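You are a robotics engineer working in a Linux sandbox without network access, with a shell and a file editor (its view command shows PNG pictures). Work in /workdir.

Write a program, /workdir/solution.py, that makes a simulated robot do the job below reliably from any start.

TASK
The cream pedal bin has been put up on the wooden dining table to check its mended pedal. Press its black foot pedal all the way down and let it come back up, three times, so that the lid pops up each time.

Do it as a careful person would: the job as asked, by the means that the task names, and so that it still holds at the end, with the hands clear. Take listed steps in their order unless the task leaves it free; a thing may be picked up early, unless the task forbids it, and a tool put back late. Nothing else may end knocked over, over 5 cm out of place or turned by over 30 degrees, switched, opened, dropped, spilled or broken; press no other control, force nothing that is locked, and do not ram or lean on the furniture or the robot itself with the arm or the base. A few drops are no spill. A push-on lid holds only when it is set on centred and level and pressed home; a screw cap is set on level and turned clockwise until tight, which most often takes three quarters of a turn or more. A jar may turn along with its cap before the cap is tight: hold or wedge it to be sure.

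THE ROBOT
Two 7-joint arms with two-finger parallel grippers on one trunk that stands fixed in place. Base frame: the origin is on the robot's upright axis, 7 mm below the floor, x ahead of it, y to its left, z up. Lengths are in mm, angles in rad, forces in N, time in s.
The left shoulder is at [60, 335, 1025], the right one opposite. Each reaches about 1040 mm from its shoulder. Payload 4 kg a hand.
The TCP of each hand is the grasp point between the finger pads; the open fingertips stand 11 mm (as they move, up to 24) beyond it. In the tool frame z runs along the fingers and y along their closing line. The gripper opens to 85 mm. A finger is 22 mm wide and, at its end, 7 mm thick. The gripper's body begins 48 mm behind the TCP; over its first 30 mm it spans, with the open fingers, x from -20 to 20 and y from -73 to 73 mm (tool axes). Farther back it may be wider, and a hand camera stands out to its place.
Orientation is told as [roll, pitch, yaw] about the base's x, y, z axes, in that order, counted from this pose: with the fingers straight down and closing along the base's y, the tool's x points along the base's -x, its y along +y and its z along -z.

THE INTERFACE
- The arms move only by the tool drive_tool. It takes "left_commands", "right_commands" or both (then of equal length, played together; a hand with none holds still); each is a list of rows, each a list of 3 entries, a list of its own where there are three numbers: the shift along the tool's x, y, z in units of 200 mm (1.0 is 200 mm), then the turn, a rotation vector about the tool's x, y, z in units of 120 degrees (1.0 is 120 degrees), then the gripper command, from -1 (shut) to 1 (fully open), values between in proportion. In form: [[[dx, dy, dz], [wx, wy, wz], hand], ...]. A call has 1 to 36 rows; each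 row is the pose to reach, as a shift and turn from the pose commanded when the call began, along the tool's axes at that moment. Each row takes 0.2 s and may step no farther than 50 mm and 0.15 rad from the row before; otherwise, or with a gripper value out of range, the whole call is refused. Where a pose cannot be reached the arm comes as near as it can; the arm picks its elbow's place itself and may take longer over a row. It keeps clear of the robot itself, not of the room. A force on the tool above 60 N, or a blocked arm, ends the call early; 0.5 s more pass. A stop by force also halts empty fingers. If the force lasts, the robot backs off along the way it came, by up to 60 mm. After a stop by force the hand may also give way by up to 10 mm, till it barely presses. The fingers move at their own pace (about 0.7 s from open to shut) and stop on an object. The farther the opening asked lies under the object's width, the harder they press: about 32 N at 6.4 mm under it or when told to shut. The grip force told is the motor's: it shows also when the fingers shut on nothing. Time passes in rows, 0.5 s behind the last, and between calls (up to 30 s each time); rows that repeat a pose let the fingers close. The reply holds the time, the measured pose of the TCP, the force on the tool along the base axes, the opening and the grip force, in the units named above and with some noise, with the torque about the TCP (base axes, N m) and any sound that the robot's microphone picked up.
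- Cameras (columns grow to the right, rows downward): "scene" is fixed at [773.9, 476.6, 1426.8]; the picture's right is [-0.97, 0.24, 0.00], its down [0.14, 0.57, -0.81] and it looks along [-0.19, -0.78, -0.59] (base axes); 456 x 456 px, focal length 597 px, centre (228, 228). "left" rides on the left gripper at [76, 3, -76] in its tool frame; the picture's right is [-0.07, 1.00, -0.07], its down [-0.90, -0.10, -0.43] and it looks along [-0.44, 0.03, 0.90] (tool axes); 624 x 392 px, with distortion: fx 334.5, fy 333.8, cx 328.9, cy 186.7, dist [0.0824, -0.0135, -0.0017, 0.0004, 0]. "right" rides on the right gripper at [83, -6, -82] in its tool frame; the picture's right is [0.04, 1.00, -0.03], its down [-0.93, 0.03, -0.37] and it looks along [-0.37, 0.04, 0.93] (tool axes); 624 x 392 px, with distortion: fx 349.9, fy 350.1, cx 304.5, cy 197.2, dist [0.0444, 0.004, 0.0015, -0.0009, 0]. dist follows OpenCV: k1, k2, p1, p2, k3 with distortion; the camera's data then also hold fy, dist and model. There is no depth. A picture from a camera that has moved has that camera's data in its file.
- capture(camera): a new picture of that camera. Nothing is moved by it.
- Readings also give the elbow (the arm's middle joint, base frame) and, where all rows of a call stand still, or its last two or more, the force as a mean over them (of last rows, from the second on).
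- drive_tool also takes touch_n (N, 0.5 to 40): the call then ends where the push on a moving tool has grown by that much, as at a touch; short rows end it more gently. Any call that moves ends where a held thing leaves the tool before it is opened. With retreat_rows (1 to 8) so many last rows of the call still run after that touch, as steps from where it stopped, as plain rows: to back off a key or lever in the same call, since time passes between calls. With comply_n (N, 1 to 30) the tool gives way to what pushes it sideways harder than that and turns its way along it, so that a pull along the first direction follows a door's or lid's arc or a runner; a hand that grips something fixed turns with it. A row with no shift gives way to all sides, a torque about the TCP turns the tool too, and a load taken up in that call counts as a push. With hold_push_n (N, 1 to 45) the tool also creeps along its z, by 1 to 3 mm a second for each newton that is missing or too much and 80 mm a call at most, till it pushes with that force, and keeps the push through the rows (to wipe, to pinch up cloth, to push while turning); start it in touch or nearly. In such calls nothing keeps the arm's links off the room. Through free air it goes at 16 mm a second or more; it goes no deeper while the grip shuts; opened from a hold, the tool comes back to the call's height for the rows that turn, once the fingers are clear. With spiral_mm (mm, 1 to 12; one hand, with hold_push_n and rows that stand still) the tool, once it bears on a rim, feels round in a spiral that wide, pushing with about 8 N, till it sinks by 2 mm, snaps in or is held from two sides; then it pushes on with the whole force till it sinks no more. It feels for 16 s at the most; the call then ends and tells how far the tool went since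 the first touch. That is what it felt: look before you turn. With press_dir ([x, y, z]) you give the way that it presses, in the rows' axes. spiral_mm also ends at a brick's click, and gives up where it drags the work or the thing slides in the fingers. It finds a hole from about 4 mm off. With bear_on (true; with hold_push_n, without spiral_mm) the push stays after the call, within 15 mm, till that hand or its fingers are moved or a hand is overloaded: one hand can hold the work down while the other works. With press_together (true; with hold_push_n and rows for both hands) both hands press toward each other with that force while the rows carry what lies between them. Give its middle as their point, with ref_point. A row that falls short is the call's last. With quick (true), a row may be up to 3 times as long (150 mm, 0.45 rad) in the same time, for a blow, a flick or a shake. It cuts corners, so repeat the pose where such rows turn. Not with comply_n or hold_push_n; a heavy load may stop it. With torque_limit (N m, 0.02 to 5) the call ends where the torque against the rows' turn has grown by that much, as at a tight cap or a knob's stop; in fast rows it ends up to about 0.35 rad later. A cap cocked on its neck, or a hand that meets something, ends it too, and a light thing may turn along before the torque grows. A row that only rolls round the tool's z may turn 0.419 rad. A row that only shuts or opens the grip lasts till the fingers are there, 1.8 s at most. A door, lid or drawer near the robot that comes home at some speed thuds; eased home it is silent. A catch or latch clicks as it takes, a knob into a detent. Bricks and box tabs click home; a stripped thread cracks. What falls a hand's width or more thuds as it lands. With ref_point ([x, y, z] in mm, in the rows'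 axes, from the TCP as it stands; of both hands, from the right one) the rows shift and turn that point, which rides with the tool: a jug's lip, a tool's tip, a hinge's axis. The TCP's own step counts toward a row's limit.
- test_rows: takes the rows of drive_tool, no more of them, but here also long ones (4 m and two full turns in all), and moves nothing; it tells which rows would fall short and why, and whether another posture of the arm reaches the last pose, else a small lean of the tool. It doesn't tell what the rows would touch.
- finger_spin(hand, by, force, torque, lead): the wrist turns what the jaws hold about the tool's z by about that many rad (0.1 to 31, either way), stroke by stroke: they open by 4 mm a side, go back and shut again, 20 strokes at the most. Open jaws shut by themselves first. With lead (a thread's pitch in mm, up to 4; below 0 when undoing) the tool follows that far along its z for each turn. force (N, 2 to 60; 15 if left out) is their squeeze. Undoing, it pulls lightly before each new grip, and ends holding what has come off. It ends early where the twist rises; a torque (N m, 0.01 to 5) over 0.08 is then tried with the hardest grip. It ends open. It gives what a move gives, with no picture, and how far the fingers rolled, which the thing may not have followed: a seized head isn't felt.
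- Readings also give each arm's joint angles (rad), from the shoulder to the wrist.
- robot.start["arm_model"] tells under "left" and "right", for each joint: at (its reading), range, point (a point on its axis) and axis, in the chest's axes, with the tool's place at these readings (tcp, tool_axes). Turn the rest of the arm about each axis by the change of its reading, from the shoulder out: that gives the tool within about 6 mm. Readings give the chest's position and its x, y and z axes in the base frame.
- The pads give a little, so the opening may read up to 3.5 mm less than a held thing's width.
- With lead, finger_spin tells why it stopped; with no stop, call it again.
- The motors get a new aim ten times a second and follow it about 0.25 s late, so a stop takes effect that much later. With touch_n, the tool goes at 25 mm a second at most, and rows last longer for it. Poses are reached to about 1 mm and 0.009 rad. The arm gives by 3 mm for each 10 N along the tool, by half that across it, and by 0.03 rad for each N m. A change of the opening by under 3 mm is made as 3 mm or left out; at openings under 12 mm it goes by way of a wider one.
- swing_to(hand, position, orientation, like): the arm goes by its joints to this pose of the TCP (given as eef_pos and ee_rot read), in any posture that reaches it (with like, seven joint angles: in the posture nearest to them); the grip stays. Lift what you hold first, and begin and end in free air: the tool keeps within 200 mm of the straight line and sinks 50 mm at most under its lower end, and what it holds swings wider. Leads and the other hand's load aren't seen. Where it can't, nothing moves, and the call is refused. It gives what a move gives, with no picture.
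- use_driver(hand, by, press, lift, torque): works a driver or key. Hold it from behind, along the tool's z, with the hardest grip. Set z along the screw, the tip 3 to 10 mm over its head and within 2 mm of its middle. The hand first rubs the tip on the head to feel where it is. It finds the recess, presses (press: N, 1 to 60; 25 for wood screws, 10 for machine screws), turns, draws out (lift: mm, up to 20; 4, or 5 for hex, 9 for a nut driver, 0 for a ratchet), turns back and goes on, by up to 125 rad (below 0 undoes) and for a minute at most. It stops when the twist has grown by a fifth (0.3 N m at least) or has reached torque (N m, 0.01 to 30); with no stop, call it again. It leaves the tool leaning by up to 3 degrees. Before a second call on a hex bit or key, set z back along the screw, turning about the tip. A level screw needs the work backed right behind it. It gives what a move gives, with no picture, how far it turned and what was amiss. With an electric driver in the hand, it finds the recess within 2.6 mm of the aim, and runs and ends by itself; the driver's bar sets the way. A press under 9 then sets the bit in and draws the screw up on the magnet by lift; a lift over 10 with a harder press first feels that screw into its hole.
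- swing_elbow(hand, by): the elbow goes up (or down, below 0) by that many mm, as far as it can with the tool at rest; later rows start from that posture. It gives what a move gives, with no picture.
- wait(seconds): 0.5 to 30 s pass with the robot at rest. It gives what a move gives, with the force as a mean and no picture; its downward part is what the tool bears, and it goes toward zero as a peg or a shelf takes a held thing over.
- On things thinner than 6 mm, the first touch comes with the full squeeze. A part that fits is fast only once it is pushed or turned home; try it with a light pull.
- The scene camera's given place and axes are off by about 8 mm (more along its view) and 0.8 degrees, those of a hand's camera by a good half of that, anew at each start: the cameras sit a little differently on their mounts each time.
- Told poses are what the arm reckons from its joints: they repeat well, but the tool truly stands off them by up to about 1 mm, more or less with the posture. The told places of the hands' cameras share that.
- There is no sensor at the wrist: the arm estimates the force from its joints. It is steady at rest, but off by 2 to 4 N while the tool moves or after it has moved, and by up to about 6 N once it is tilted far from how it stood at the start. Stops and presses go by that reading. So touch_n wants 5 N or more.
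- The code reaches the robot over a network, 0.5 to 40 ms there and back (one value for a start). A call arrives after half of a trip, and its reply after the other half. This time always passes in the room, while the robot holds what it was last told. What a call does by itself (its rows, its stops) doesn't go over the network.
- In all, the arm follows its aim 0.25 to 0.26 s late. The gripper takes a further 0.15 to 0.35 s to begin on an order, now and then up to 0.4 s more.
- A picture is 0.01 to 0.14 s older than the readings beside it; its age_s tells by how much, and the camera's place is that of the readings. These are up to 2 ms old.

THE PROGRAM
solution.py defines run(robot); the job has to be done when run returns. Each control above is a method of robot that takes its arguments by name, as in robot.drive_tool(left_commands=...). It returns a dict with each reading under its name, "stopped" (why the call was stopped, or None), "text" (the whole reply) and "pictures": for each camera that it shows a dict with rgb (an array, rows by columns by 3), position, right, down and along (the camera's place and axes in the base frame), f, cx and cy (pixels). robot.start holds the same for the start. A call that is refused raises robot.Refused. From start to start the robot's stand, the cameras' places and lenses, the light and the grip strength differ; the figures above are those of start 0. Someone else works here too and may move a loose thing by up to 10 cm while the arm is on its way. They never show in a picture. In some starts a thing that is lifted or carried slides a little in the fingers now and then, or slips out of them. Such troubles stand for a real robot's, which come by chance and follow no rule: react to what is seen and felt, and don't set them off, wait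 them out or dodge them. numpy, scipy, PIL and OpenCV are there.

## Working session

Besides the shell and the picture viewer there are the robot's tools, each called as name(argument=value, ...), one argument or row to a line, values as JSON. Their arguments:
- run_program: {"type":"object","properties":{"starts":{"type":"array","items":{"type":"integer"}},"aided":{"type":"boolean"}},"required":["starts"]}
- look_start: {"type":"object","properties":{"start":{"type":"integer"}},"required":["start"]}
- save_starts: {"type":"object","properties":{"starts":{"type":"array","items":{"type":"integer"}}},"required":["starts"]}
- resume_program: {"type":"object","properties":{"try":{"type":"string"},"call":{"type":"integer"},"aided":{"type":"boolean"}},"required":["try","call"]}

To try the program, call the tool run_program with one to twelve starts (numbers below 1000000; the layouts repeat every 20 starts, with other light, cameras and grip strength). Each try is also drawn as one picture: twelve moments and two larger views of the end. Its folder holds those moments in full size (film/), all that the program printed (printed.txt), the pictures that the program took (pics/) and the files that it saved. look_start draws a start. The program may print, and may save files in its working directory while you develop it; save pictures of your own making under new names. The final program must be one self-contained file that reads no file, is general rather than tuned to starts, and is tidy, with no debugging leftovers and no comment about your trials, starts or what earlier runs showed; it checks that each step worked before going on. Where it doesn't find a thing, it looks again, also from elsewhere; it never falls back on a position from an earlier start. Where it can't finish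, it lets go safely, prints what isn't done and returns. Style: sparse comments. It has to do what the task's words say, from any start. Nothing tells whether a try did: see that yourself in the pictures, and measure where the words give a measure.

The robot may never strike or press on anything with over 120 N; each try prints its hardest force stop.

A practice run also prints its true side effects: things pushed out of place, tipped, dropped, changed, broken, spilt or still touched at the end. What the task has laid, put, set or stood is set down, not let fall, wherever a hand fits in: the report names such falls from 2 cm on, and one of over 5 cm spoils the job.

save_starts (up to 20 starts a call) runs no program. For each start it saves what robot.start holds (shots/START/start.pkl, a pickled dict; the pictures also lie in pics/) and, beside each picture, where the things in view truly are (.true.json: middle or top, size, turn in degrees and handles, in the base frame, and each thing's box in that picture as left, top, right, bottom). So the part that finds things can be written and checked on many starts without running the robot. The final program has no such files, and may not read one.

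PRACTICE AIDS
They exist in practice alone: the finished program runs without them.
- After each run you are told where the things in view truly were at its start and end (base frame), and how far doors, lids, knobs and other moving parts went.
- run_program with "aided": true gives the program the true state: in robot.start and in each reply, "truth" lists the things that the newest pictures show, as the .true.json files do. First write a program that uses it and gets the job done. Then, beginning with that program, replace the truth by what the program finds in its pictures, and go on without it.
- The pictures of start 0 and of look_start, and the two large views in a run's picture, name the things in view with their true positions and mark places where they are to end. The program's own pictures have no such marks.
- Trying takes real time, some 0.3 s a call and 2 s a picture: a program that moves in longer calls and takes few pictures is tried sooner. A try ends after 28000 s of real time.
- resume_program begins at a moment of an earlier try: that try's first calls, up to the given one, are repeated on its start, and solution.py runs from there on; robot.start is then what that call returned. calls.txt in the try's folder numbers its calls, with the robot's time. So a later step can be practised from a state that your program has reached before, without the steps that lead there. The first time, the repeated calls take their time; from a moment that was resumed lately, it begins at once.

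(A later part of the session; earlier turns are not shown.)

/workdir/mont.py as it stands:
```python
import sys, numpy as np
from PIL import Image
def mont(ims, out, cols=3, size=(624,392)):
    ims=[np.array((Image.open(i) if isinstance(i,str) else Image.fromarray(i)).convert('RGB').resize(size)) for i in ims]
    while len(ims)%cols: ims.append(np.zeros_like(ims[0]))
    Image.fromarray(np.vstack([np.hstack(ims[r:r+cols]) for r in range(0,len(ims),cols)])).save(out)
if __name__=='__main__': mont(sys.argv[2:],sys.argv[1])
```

View /workdir/pics/m1.png

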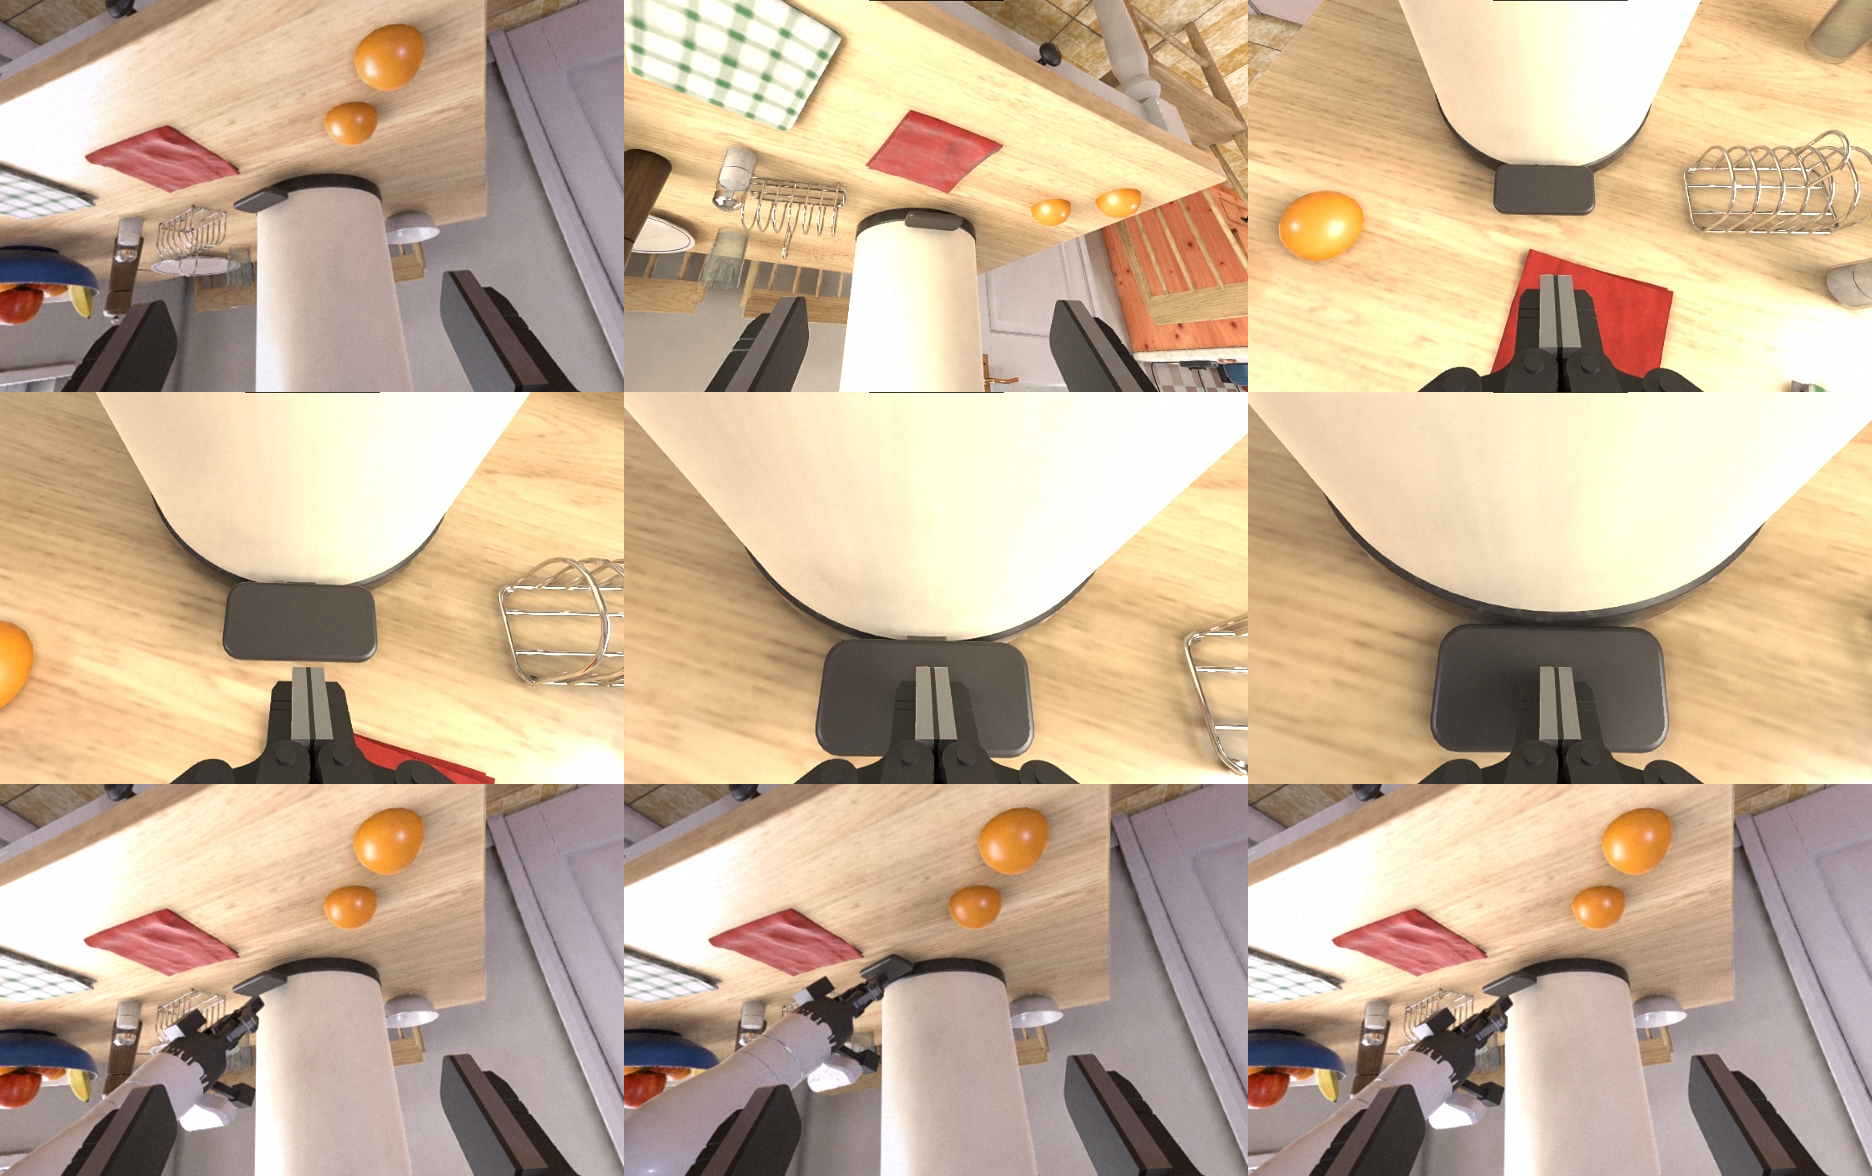

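```bash
cd /workdir; cat > solution.py <<'EOF'
import pickle
import numpy as np
from scipy.spatial.transform import Rotation as Ro
np.set_printoptions(precision=2, suppress=True, linewidth=200)
R0 = np.diag([-1.0, 1.0, -1.0])
UP = np.array([0, 0, 1.0])
SH = {'left': np.array([60, 335, 1025.0]), 'right': np.array([60, -335, 1025.0])}

def flat(a): return np.array([np.cos(a), np.sin(a), 0])
def bearing(v): return np.arctan2(v[1], v[0])
def wrap(a): return (a + np.pi) % (2 * np.pi) - np.pi
def lean(heading, tilt, top):
    return Ro.from_euler('ZYZ', [heading, -tilt, np.pi if top else 0]).as_matrix() @ R0

class Rig:
    def __init__(s, robot):
        s.robot = robot; s.last = robot.start; s.grip = {'left': 1, 'right': 1}; s.log = []
        s.ped = [t for t in robot.start['truth'] if t['name'] == 'pedal'][0]
    def pose(s, h):
        return np.array(s.last[h + '_eef_pos'], float), Ro.from_euler('xyz', s.last[h + '_ee_rot']).as_matrix() @ R0
    def rows(s, h, d, w, step, hold=0):
        n = int(max(1, np.ceil(np.linalg.norm(d) / step), np.ceil(np.linalg.norm(w) / 0.13)))
        rows = [[list(d * k / n / 200), list(w * k / n / np.radians(120)), s.grip[h]] for k in range(1, n + 1)]
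        return rows + [rows[-1]] * hold
    def move(s, h, p, R, step=40, hold=0, w=None, **kw):
        p0, Ra = s.pose(h)
        d = Ra.T @ (p - p0)
        if w is None: w = Ro.from_matrix(Ra.T @ R).as_rotvec()
        s.last = s.robot.drive_tool(**{h + '_commands': s.rows(h, d, np.array(w), step, hold)}, **kw)
        q, Rb = s.pose(h)
        print(h, 't', s.last['time_s'], 'at', q, 'err', q - p, round(Ro.from_matrix(Rb.T @ R).magnitude(), 3), 'F', s.last[h + '_wrist_force'], s.last['stopped'], np.array(s.last[h + '_joint angles']), s.last.get('heard'))
    def shift(s, h, d, step, hold=0):
        p, R = s.pose(h)
        s.move(h, p + d, R, step, hold, w=np.zeros(3))
    def cap(s, c, tag):
        r = s.robot.capture(camera=c)
        for t in r['truth']:
            if t['name'] == 'pedal' and abs(t['now']) < 0.2: s.ped = t
        s.log.append((tag, c, r['pictures'][c], r.get('truth'), s.ped, s.pose(c) if c != 'scene' else None))
        print('  ', tag, [(t['name'], t['centre'], t.get('now')) for t in r.get('truth', []) if 'pedal' in t['name']])
        return r
    def bin(s):
        c = np.array(s.ped['centre']); hd = bearing(np.array(s.ped['pivot']) - c)
        return c + 150 * flat(hd) - 39 * UP, hd

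def run(robot):
    g = Rig(robot)
    try: go(g, robot)
    finally: pickle.dump(g.log, open('log.pkl', 'wb'))

def go(g, robot):
    mid = (g.pose('left')[0] + g.pose('right')[0]) / 2
    aim = 950 * flat(bearing(mid))
    home = {}
    for h in ('left', 'right'):
        p, R = g.pose(h); p[2] = 1090; home[h] = p
        g.move(h, p, lean(bearing(aim - p), np.radians(45), False))
    for h in ('left', 'right'): g.cap(h, 'survey')
    axis, hd = g.bin()
    opts = []
    for h in SH:
        for off in (0, 15, -15, 30, -30, 45, -45):
            R = lean(hd + np.radians(off), np.radians(45), True)
            wrist = axis - 156 * flat(hd) - 10 * UP - R @ np.array([-11, 0, 24 + 310])
            r = np.linalg.norm(wrist - SH[h])
            bend = np.degrees(abs(wrap(hd + np.radians(off) - bearing(wrist - SH[h]))))
            opts.append((abs(off) + 2 * max(0, r - 680) + 0.5 * bend, h, off, r, bend))
    _, h, off, r, bend = min(opts)
    print('choice', h, off, r, bend)
    o = 'right' if h == 'left' else 'left'
    def target(back, up):
        axis, hd = g.bin()
        R = lean(hd + np.radians(off), np.radians(45), True)
        return axis - 156 * flat(hd) - back * flat(hd + np.radians(off)) + (44 + up) * UP - R @ np.array([-11, 0, 24]), R
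    g.move(o, home[o] + 60 * UP, lean(bearing(axis - home[o]), np.radians(60), False))
    g.grip[h] = -1
    m = robot.start['arm_model'][h]
    sg = -np.sign(g.last[h + '_joint angles'][6]) * np.sign(np.dot(m['axis'][6], m['tool_axes'][2]))
    p, Ra = g.pose(h)
    g.move(h, p, Ra @ Ro.from_rotvec([0, 0, sg * np.pi]).as_matrix(), w=[0, 0, sg * np.pi])
    g.move(h, *target(120, 150))
    g.cap(h, 'far')
    p, Ra = g.pose(h)
    for up in (-55, -400):
        q, R = target(0, up)
        t = robot.test_rows(**{h + '_commands': g.rows(h, Ra.T @ (q - p), np.zeros(3), 100)})
        print('TEST', {k: v for k, v in t.items() if k != 'truth'})
    g.move(h, *target(40, 70))
    g.cap(h, 'mid')
    for k in range(3):
        g.move(h, *target(0, 20), step=20, hold=2)
        g.cap(h, 'hover'); g.cap(o, 'shut')
        f0 = np.array(g.last[h + '_wrist_force'])
        g.shift(h, -45 * UP, 6, 2); down = 45
        hist = []
        for i in range(12):
            f = np.array(g.last[h + '_mean force']) - f0; z = g.pose(h)[0][2]
            if any(zz - z < 1 and f[2] - ff > 9 for zz, ff in hist) or f[2] > 48 or g.last['stopped']: break
            hist.append((z, f[2]))
            g.shift(h, -6 * UP + 0.15 * f * [1, 1, 0], 6, 2); down += 6
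        g.cap(o, 'open')
        if k == 0: g.cap(h, 'down')
        zb = g.pose(h)[0][2]
        while g.pose(h)[0][2] < zb + 17:
            g.shift(h, (zb + 21 - g.pose(h)[0][2]) * UP, 6)
        g.shift(h, 16 * UP, [3, 2, 1][k])
    g.move(h, *target(0, 20), step=10, hold=2)
    g.cap(o, 'shut')
    g.move(h, *target(120, 150))
EOF
```

```text
(no output)
```

run_program(
  starts=[5,9],
  aided=true,
)

```text
start 5: the program ran to its end; ended at 68 s after 56 calls; force stops 0; side effects: none; picture: runs/003_start5/film.png
truly, at the start (base frame, mm): pedal middle [911.0, 7.0, 798.0], turned to -0.0 degrees (shut 0.0, open 6.0); orange half middle [683.0, 82.0, 776.0], turned 85.0 degrees
truly, at the end (base frame, mm): pedal middle [911.0, 7.0, 798.0], turned to -0.0 degrees (shut 0.0, open 6.0); orange half middle [807.0, 94.0, 776.0], turned 82.0 degrees; orange half middle [683.0, 82.0, 776.0], turned 85.0 degrees; pedal bin middle [998.0, -116.0, 932.0], turned -145.0 degrees; pedal bin lid middle [997.0, -115.0, 1122.0], turned to -0.0 degrees (shut 0.0, open 94.0); napkin middle [745.0, -206.0, 761.0], its own corners [[808.0, -284.0, 760.0], [809.0, -278.0, 761.0], [806.0, -278.0, 762.0], [803.0, -280.0, 763.0]], 27% lying open
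truly, parts that move: pedal turns from 0 (shut) to 6 (open) degrees: -0 at the start, -0 to 6.5 on the way, -0 at the end; pedal bin lid turns from 0 (shut) to 94 (open) degrees: -0 at the start, -0 to 39.9 on the way, -0 at the end; left farmhouse table drawer slides from 0 (shut) to 605 (open) mm: 0 at the start, 0 to 0 on the way, 0 at the end
, 1.0] None [-2.64 -1.27 -2.49  0.79 -1.22  0.56  0.78] None
left t 45.9 at [897.7  16.5 827.8] err [ 0.5 -0.6  7.8] 0.007 F [-4.0, 1.0, 9.1] None [-2.64 -1.26 -2.48  0.8  -1.21  0.57  0.78] thud
left t 48.0 at [897.3  17.2 835.3] err [-0.4  0.7 -8.5] 0.006 F [0.3, -0.7, 0.5] None [-2.63 -1.25 -2.46  0.79 -1.2   0.6   0.75] None
left t 49.2 at [899.1  15.4 847.4] err [-0.1  -0.36 -0.35] 0.007 F [1.0, -0.5, 1.3] None [-2.63 -1.24 -2.46  0.79 -1.2   0.6   0.75] None
   hover [('pedal', [911.0, 7.0, 798.0], -0.0), ('pedal bin', [998.0, -116.0, 932.0], None), ('pedal bin lid', [997.0, -115.0, 1122.0], -0.0)]
   shut [('pedal', [911.0, 7.0, 798.0], -0.0), ('pedal bin', [998.0, -116.0, 932.0], None), ('pedal bin lid', [997.0, -115.0, 1122.0], -0.0)]
left t 51.8 at [900.8  14.9 819.2] err [ 1.7 -0.5 16.8] 0.016 F [-5.1, 1.6, 15.4] None [-2.64 -1.26 -2.52  0.81 -1.22  0.52  0.81] None
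left t 53.1 at [900.6  14.8 811.9] err [ 0.91 -0.54 -1.3 ] 0.005 F [1.1, -0.9, 13.3] None [-2.65 -1.27 -2.54  0.81 -1.24  0.5   0.83] None
left t 54.5 at [901.   14.4 803.3] err [ 0.55 -0.39 -2.6 ] 0.002 F [2.7, -2.1, 10.8] None [-2.65 -1.29 -2.54  0.81 -1.24  0.49  0.84] click
left t 55.8 at [900.9  14.2 799.3] err [-0.17 -0.05  2.  ] 0.0 F [0.9, -1.2, 12.3] None [-2.65 -1.29 -2.54  0.81 -1.25  0.49  0.84] None
left t 57.2 at [900.8  14.2 799.2] err [-0.12  0.13  5.9 ] 0.004 F [-3.4, 0.7, 18.4] None [-2.65 -1.29 -2.55  0.81 -1.26  0.48  0.86] None
left t 58.5 at [900.7  14.3 799. ] err [ 0.56 -0.04  5.8 ] 0.007 F [-4.8, 0.9, 22.8] None [-2.65 -1.29 -2.56  0.82 -1.27  0.47  0.88] None
   open [('pedal', [912.0, 6.0, 770.0], 6.5), ('pedal bin', [998.0, -116.0, 932.0], None)]
left t 59.9 at [899.3  15.4 799.3] err [ -1.4   1.1 -20.7] 0.02 F [2.8, -2.0, 6.8] None [-2.65 -1.29 -2.53  0.81 -1.25  0.5   0.84] None
left t 61.4 at [897.7  14.8 816.3] err [-1.6 -0.6 -3.7] 0.009 F [-0.2, 0.0, 4.6] None [-2.63 -1.27 -2.5   0.81 -1.22  0.54  0.79] None
left t 65.1 at [897.3  16.  831.1] err [-0.4  1.2 -1.2] 0.002 F [0.0, 0.0, 2.5] None [-2.63 -1.25 -2.48  0.81 -1.21  0.56  0.77] thud
left t 66.5 at [898.9  15.3 846.6] err [-0.3  -0.46 -1.15] 0.006 F [-1.0, 0.9, 1.7] None [-2.63 -1.24 -2.46  0.78 -1.19  0.6   0.74] None
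   shut [('pedal', [911.0, 7.0, 798.0], -0.0), ('pedal bin', [998.0, -116.0, 932.0], None), ('pedal bin lid', [997.0, -115.0, 1122.0], -0.0)]
left t 68.2 at [790.6  65.9 979. ] err [ 0.32 -0.23  1.25] 0.004 F [-0.7, -0.3, 0.6] None [-2.53 -0.81 -2.47  1.3  -1.17  0.59  0.96] None

start 9: the program ran to its end; ended at 63 s after 52 calls; force stops 0; side effects: none; picture: runs/003_start9/film.png
truly, at the start (base frame, mm): pedal middle [650.0, 604.0, 804.0], turned to -0.0 degrees (shut 0.0, open 6.0); orange half middle [464.0, 598.0, 781.0], turned 141.0 degrees; orange half middle [360.0, 600.0, 781.0], turned 170.0 degrees; pedal bin lid middle [794.0, 645.0, 1128.0], turned to -0.0 degrees (shut 0.0, open 94.0); pedal bin middle [795.0, 645.0, 937.0], turned -74.0 degrees; napkin middle [678.0, 394.0, 766.0], its own corners [[779.0, 388.0, 765.0], [775.0, 394.0, 766.0], [773.0, 391.0, 767.0], [773.0, 387.0, 768.0]], 27% lying open
truly, at the end (base frame, mm): pedal middle [650.0, 605.0, 804.0], turned to -0.0 degrees (shut 0.0, open 6.0); orange half middle [464.0, 598.0, 781.0], turned 141.0 degrees; orange half middle [360.0, 600.0, 781.0], turned 170.0 degrees; pedal bin middle [795.0, 645.0, 937.0], turned -74.0 degrees; pedal bin lid middle [794.0, 645.0, 1128.0], turned to -0.0 degrees (shut 0.0, open 94.0); napkin middle [678.0, 394.0, 766.0], its own corners [[779.0, 388.0, 765.0], [775.0, 394.0, 766.0], [773.0, 391.0, 767.0], [773.0, 387.0, 768.0]], 27% lying open; toast rack middle [876.0, 414.0, 825.0], turned 127.0 degrees
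truly, parts that move: pedal turns from 0 (shut) to 6 (open) degrees: -0 at the start, -0 to 6.5 on the way, -0 at the end; pedal bin lid turns from 0 (shut) to 94 (open) degrees: -0 at the start, -0 to 40.3 on the way, -0 at the end; left farmhouse table drawer slides from 0 (shut) to 605 (open) mm: 0 at the start, 0 to 0 on the way, 0 at the end
776.0], 6.5), ('pedal bin', [795.0, 645.0, 937.0], None)]
left t 40.5 at [633.4 599.  806.1] err [ -2.3  -0.9 -19.2] 0.028 F [-0.3, -0.7, 3.1] None [-0.2   0.85  0.47  1.97 -2.36  0.62  2.39] None
left t 41.8 at [634.  598.6 829.4] err [ 0.6 -0.4  4.1] 0.005 F [-1.9, -2.7, 7.3] None [-0.21  0.79  0.46  1.97 -2.31  0.58  2.35] None
left t 43.9 at [634.3 599.  840.8] err [ 0.3  0.4 -4.6] 0.005 F [-0.2, -2.2, -3.2] None [-0.22  0.76  0.45  1.97 -2.26  0.55  2.31] thud
left t 45.0 at [635.3 599.9 854.1] err [-0.09  0.05  0.35] 0.003 F [3.3, -1.3, -0.8] None [-0.23  0.72  0.42  1.96 -2.23  0.5   2.29] None
   hover [('pedal', [650.0, 604.0, 804.0], -0.0), ('pedal bin', [795.0, 645.0, 937.0], None), ('pedal bin lid', [794.0, 645.0, 1128.0], -0.0)]
   shut [('pedal', [650.0, 604.0, 804.0], -0.0), ('pedal bin', [795.0, 645.0, 937.0], None), ('pedal bin lid', [794.0, 645.0, 1128.0], -0.0)]
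left t 47.6 at [636.  599.4 816.4] err [ 0.7 -0.5  7.3] 0.012 F [-0.8, -3.2, 11.8] None [-0.19  0.83  0.48  1.97 -2.36  0.62  2.37] None
left t 48.9 at [636.3 599.2 809.3] err [ 1.08  0.15 -1.1 ] 0.003 F [2.2, 1.9, 10.1] None [-0.19  0.85  0.49  1.98 -2.38  0.64  2.38] click
left t 50.2 at [636.7 599.8 804.6] err [0.67 0.2  1.3 ] 0.002 F [1.0, -0.7, 10.7] None [-0.2   0.86  0.48  1.97 -2.39  0.64  2.4 ] None
left t 51.6 at [636.5 599.8 804.4] err [ 0.13 -0.09  5.8 ] 0.007 F [-1.6, -2.8, 19.5] None [-0.2   0.87  0.48  1.98 -2.4   0.66  2.41] None
left t 52.9 at [636.3 599.7 804.2] err [0.54 0.13 5.8 ] 0.009 F [-4.9, -3.8, 27.9] None [-0.19  0.87  0.49  1.98 -2.42  0.67  2.42] None
   open [('pedal', [652.0, 605.0, 776.0], 6.5), ('pedal bin', [795.0, 645.0, 937.0], None)]
left t 54.2 at [633.2 599.7 806. ] err [ -3.1   0.  -19.2] 0.03 F [0.9, -2.4, 2.2] None [-0.2   0.85  0.48  1.98 -2.37  0.62  2.38] None
left t 55.6 at [633.7 600.  830. ] err [0.5 0.3 4.8] 0.007 F [-3.2, -2.0, 6.6] None [-0.2   0.79  0.47  1.97 -2.31  0.58  2.34] None
left t 59.5 at [633.5 600.  841.2] err [-0.2  0.  -4.8] 0.007 F [1.1, -0.8, -0.2] None [-0.22  0.75  0.44  1.97 -2.27  0.54  2.32] thud
left t 60.8 at [635.8 599.5 853.9] err [ 0.41 -0.35  0.15] 0.003 F [0.9, -1.8, -0.6] None [-0.23  0.72  0.43  1.96 -2.23  0.5   2.28] None
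   shut [('pedal', [650.0, 605.0, 804.0], -0.0), ('pedal bin', [795.0, 645.0, 937.0], None), ('pedal bin lid', [794.0, 645.0, 1128.0], -0.0)]
left t 62.6 at [519.1 569.6 982.7] err [-0.7   1.01 -1.05] 0.001 F [2.4, 0.4, -0.6] None [-0.36  0.23  0.32  2.18 -1.62  0.33  1.87] None
```

```bash
cd /workdir; head -32 runs/003_start5/printed.txt | cut -c1-600; python3 - <<'EOF'
import pickle
from mont import mont
ims=[]
for s in (5,9):
    L=pickle.load(open(f'runs/003_start{s}/log.pkl','rb'))
    ims+=[L[i][2]['rgb'] for i in (0,1,2,4,5,6)]
mont(ims,'pics/m1.png',3,(520,327))
EOF
```

```text
left t 1.9 at [ 474.7  264.7 1089.9] err [-0.2  0.1 -0.1] 0.002 F [0.5, -1.4, -0.1] None [-1.69  0.45 -2.11  2.17  0.84  0.53  2.55] None
right t 4.6 at [ 432.3 -152.1 1090.1] err [-0.6  0.4  0.1] 0.003 F [2.5, 2.8, -0.5] None [ 0.77 -0.24  0.28  2.22  0.16  0.38  3.04] None
   survey [('pedal', [911.0, 7.0, 798.0], -0.0)]
   survey [('pedal', [911.0, 7.0, 798.0], -0.0)]
choice left 30 680.1233079785833 5.275085886201724
right t 6.3 at [ 433.9 -153.4 1150.2] err [ 1.  -0.9  0.2] 0.004 F [0.4, 1.1, -1.2] None [-0.3  -0.41 -0.82  2.21  0.59  0.34  2.11] None
left t 11.8 at [ 474.5  264.4 1090.3] err [-0.5 -0.1 -0.2] 0.002 F [-0.9, -0.9, 2.2] None [-2.47  0.22 -2.52  2.17 -0.2   0.4   0.45] None
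left t 14.7 at [790.1  65.1 978.1] err [-0.18 -1.03  0.35] 0.004 F [0.1, 0.5, 2.2] None [-2.53 -0.8  -2.48  1.31 -1.17  0.59  0.97] None
   far [('pedal', [911.0, 7.0, 798.0], -0.0), ('pedal bin', [998.0, -116.0, 932.0], None), ('pedal bin lid', [997.0, -115.0, 1122.0], -0.0)]
TEST {'stopped': None, 'text': 'every row is in reach', 'every row is in reach': '', 'pictures': {}}
TEST {'stopped': None, 'text': 'left hand would fall short: row 6 (row 6: joint 4 at its end (1 is at the shoulder); short by 65.0 mm and 0.0 rad; no clear posture reaches the last pose from here)', 'left hand would fall short': 'row 6 (row 6: joint 4 at its end (1 is at the shoulder); short by 65.0 mm and 0.0 rad; no clear posture reaches the last pose from here)', 'pictures': {}}
left t 16.1 at [862.5  32.  898.2] err [-0.39 -0.55  0.45] 0.006 F [0.2, -2.0, 0.8] None [-2.6  -1.07 -2.48  1.   -1.21  0.59  0.86] None
   mid [('pedal', [911.0, 7.0, 798.0], -0.0), ('pedal bin', [998.0, -116.0, 932.0], None), ('pedal bin lid', [997.0, -115.0, 1122.0], -0.0)]
left t 17.9 at [899.6  15.4 847.8] err [ 0.4  -0.36  0.05] 0.007 F [0.5, -1.4, 1.2] None [-2.63 -1.24 -2.45  0.79 -1.2   0.6   0.73] None
   hover [('pedal', [911.0, 7.0, 798.0], -0.0), ('pedal bin', [998.0, -116.0, 932.0], None), ('pedal bin lid', [997.0, -115.0, 1122.0], -0.0)]
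   shut [('pedal', [911.0, 7.0, 798.0], -0.0), ('pedal bin', [998.0, -116.0, 932.0], None), ('pedal bin lid', [997.0, -115.0, 1122.0], -0.0)]
left t 20.5 at [901.4  15.6 819.1] err [ 1.8  0.2 16.3] 0.017 F [-3.0, 0.3, 15.5] None [-2.64 -1.27 -2.52  0.81 -1.23  0.52  0.81] None
left t 21.9 at [901.5  15.7 810.9] err [ 0.82 -0.21 -2.2 ] 0.003 F [0.1, -1.2, 13.0] None [-2.65 -1.28 -2.53  0.81 -1.25  0.5   0.84] None
left t 23.3 at [901.8  15.2 803.2] err [ 0.7  -0.67 -1.7 ] 0.004 F [2.8, -3.1, 10.2] None [-2.65 -1.29 -2.54  0.81 -1.25  0.5   0.84] click
left t 24.6 at [901.9  15.1 799.3] err [-0.02  0.03  2.1 ] 0.003 F [0.8, -2.3, 12.3] None [-2.65 -1.29 -2.54  0.81 -1.26  0.49  0.85] None
left t 26.0 at [901.8  15.1 799.2] err [-0.16  0.13  5.9 ] 0.004 F [-2.8, -0.8, 17.6] None [-2.65 -1.29 -2.54  0.81 -1.26  0.48  0.86] None
left t 27.3 at [901.7  15.1 799.1] err [ 0.42 -0.09  5.9 ] 0.006 F [-4.4, -0.3, 22.3] None [-2.65 -1.29 -2.56  0.82 -1.28  0.47  0.89] None
   open [('pedal', [912.0, 6.0, 770.0], 6.5), ('pedal bin', [998.0, -116.0, 932.0], None)]
   down [('pedal', [912.0, 6.0, 770.0], 6.5), ('pedal bin', [998.0, -116.0, 932.0], None)]
left t 28.7 at [900.3  16.  799.3] err [ -1.4   0.9 -20.8] 0.019 F [3.2, -2.8, 5.6] None [-2.65 -1.29 -2.52  0.81 -1.26  0.5   0.84] None
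left t 30.2 at [898.   16.  816.2] err [-2.3  0.  -3.9] 0.009 F [-1.3, -1.3, 3.2] None [-2.63 -1.27 -2.5   0.81 -1.23  0.54  0.8 ] None
left t 32.0 at [898.7  15.7 831. ] err [ 0.7 -0.3 -1.2] 0.003 F [1.5, -1.9, 0.1] None [-2.63 -1.25 -2.47  0.8  -1.22  0.57  0.77] thud
left t 33.1 at [899.2  16.6 847.6] err [ 0.    0.84 -0.15] 0.007 F [0.7, -1.0, 0.9] None [-2.63 -1.24 -2.44  0.77 -1.19  0.62  0.72] None
   hover [('pedal', [911.0, 7.0, 798.0], -0.0), ('pedal bin', [998.0, -116.0, 932.0], None), ('pedal bin lid', [997.0, -115.0, 1122.0], -0.0)]
   shut [('pedal', [911.0, 7.0, 798.0], -0.0), ('pedal bin', [998.0, -116.0, 932.0], None), ('pedal bin lid', [997.0, -115.0, 1122.0], -0.0)]
left t 35.8 at [900.9  16.1 818.7] err [ 1.7 -0.5 16.1] 0.017 F [-4.1, 1.3, 15.1] None [-2.65 -1.27 -2.51  0.79 -1.21  0.54  0.8 ] None
left t 37.1 at [901.   16.  811.3] err [ 1.   -0.49 -1.4 ] 0.001 F [-1.1, 0.5, 13.3] None [-2.65 -1.28 -2.52  0.79 -1.23  0.53  0.81] None
```

View /workdir/pics/m1.png

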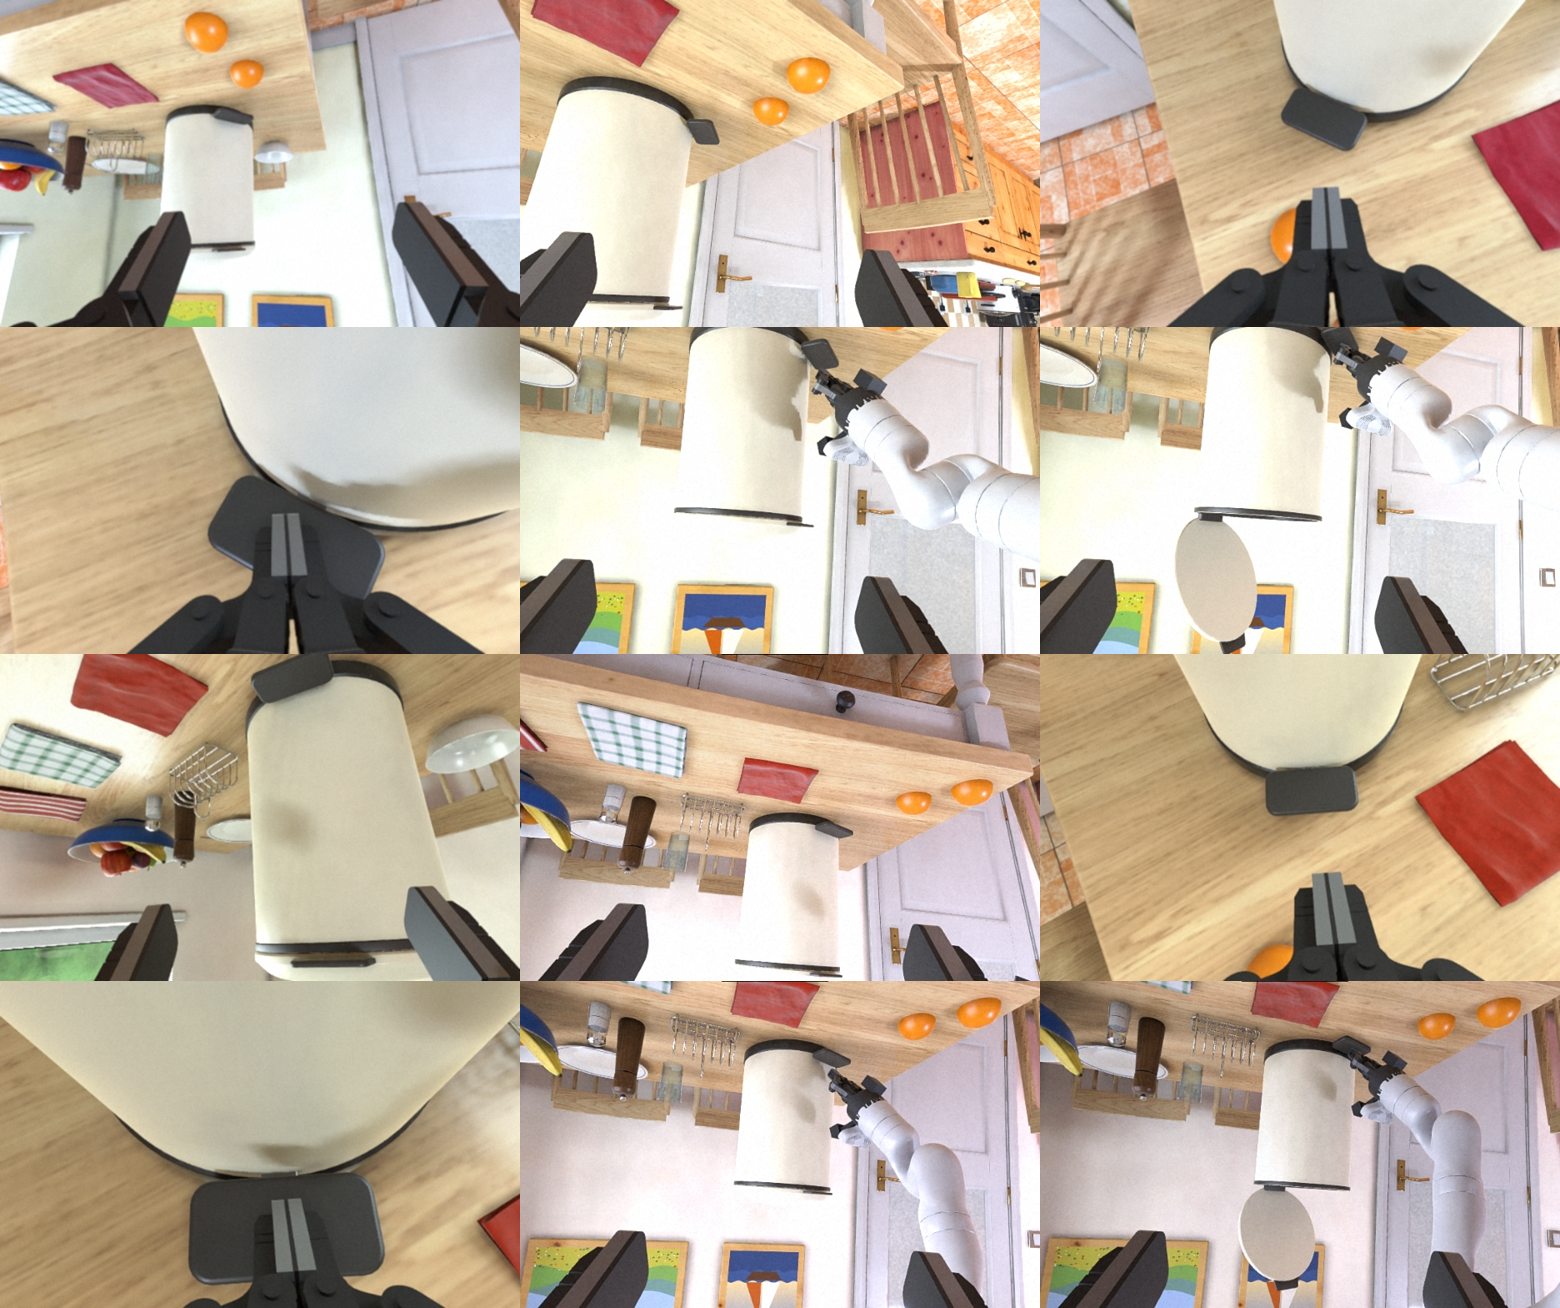

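```bash
cd /workdir; python3 - <<'EOF'
s=open('solution.py').read()
s=s.replace("R0 = np.diag","import builtins\ndef print(*a):\n    with open('dbg.txt','a') as f: builtins.print(*a,file=f)\nR0 = np.diag",1)
s=s.replace("np.radians(45), False","np.radians(38), False").replace("for k in range(3):","for k in range(1):").replace("[3, 2, 1][k]","0.5").replace("(-55, -400)","(-75,)")
s=s.replace("home[o] + 60 * UP","home[o]")
open('solution.py','w').write(s)
EOF
cp solution.py collect.py
```

```text
(no output)
```

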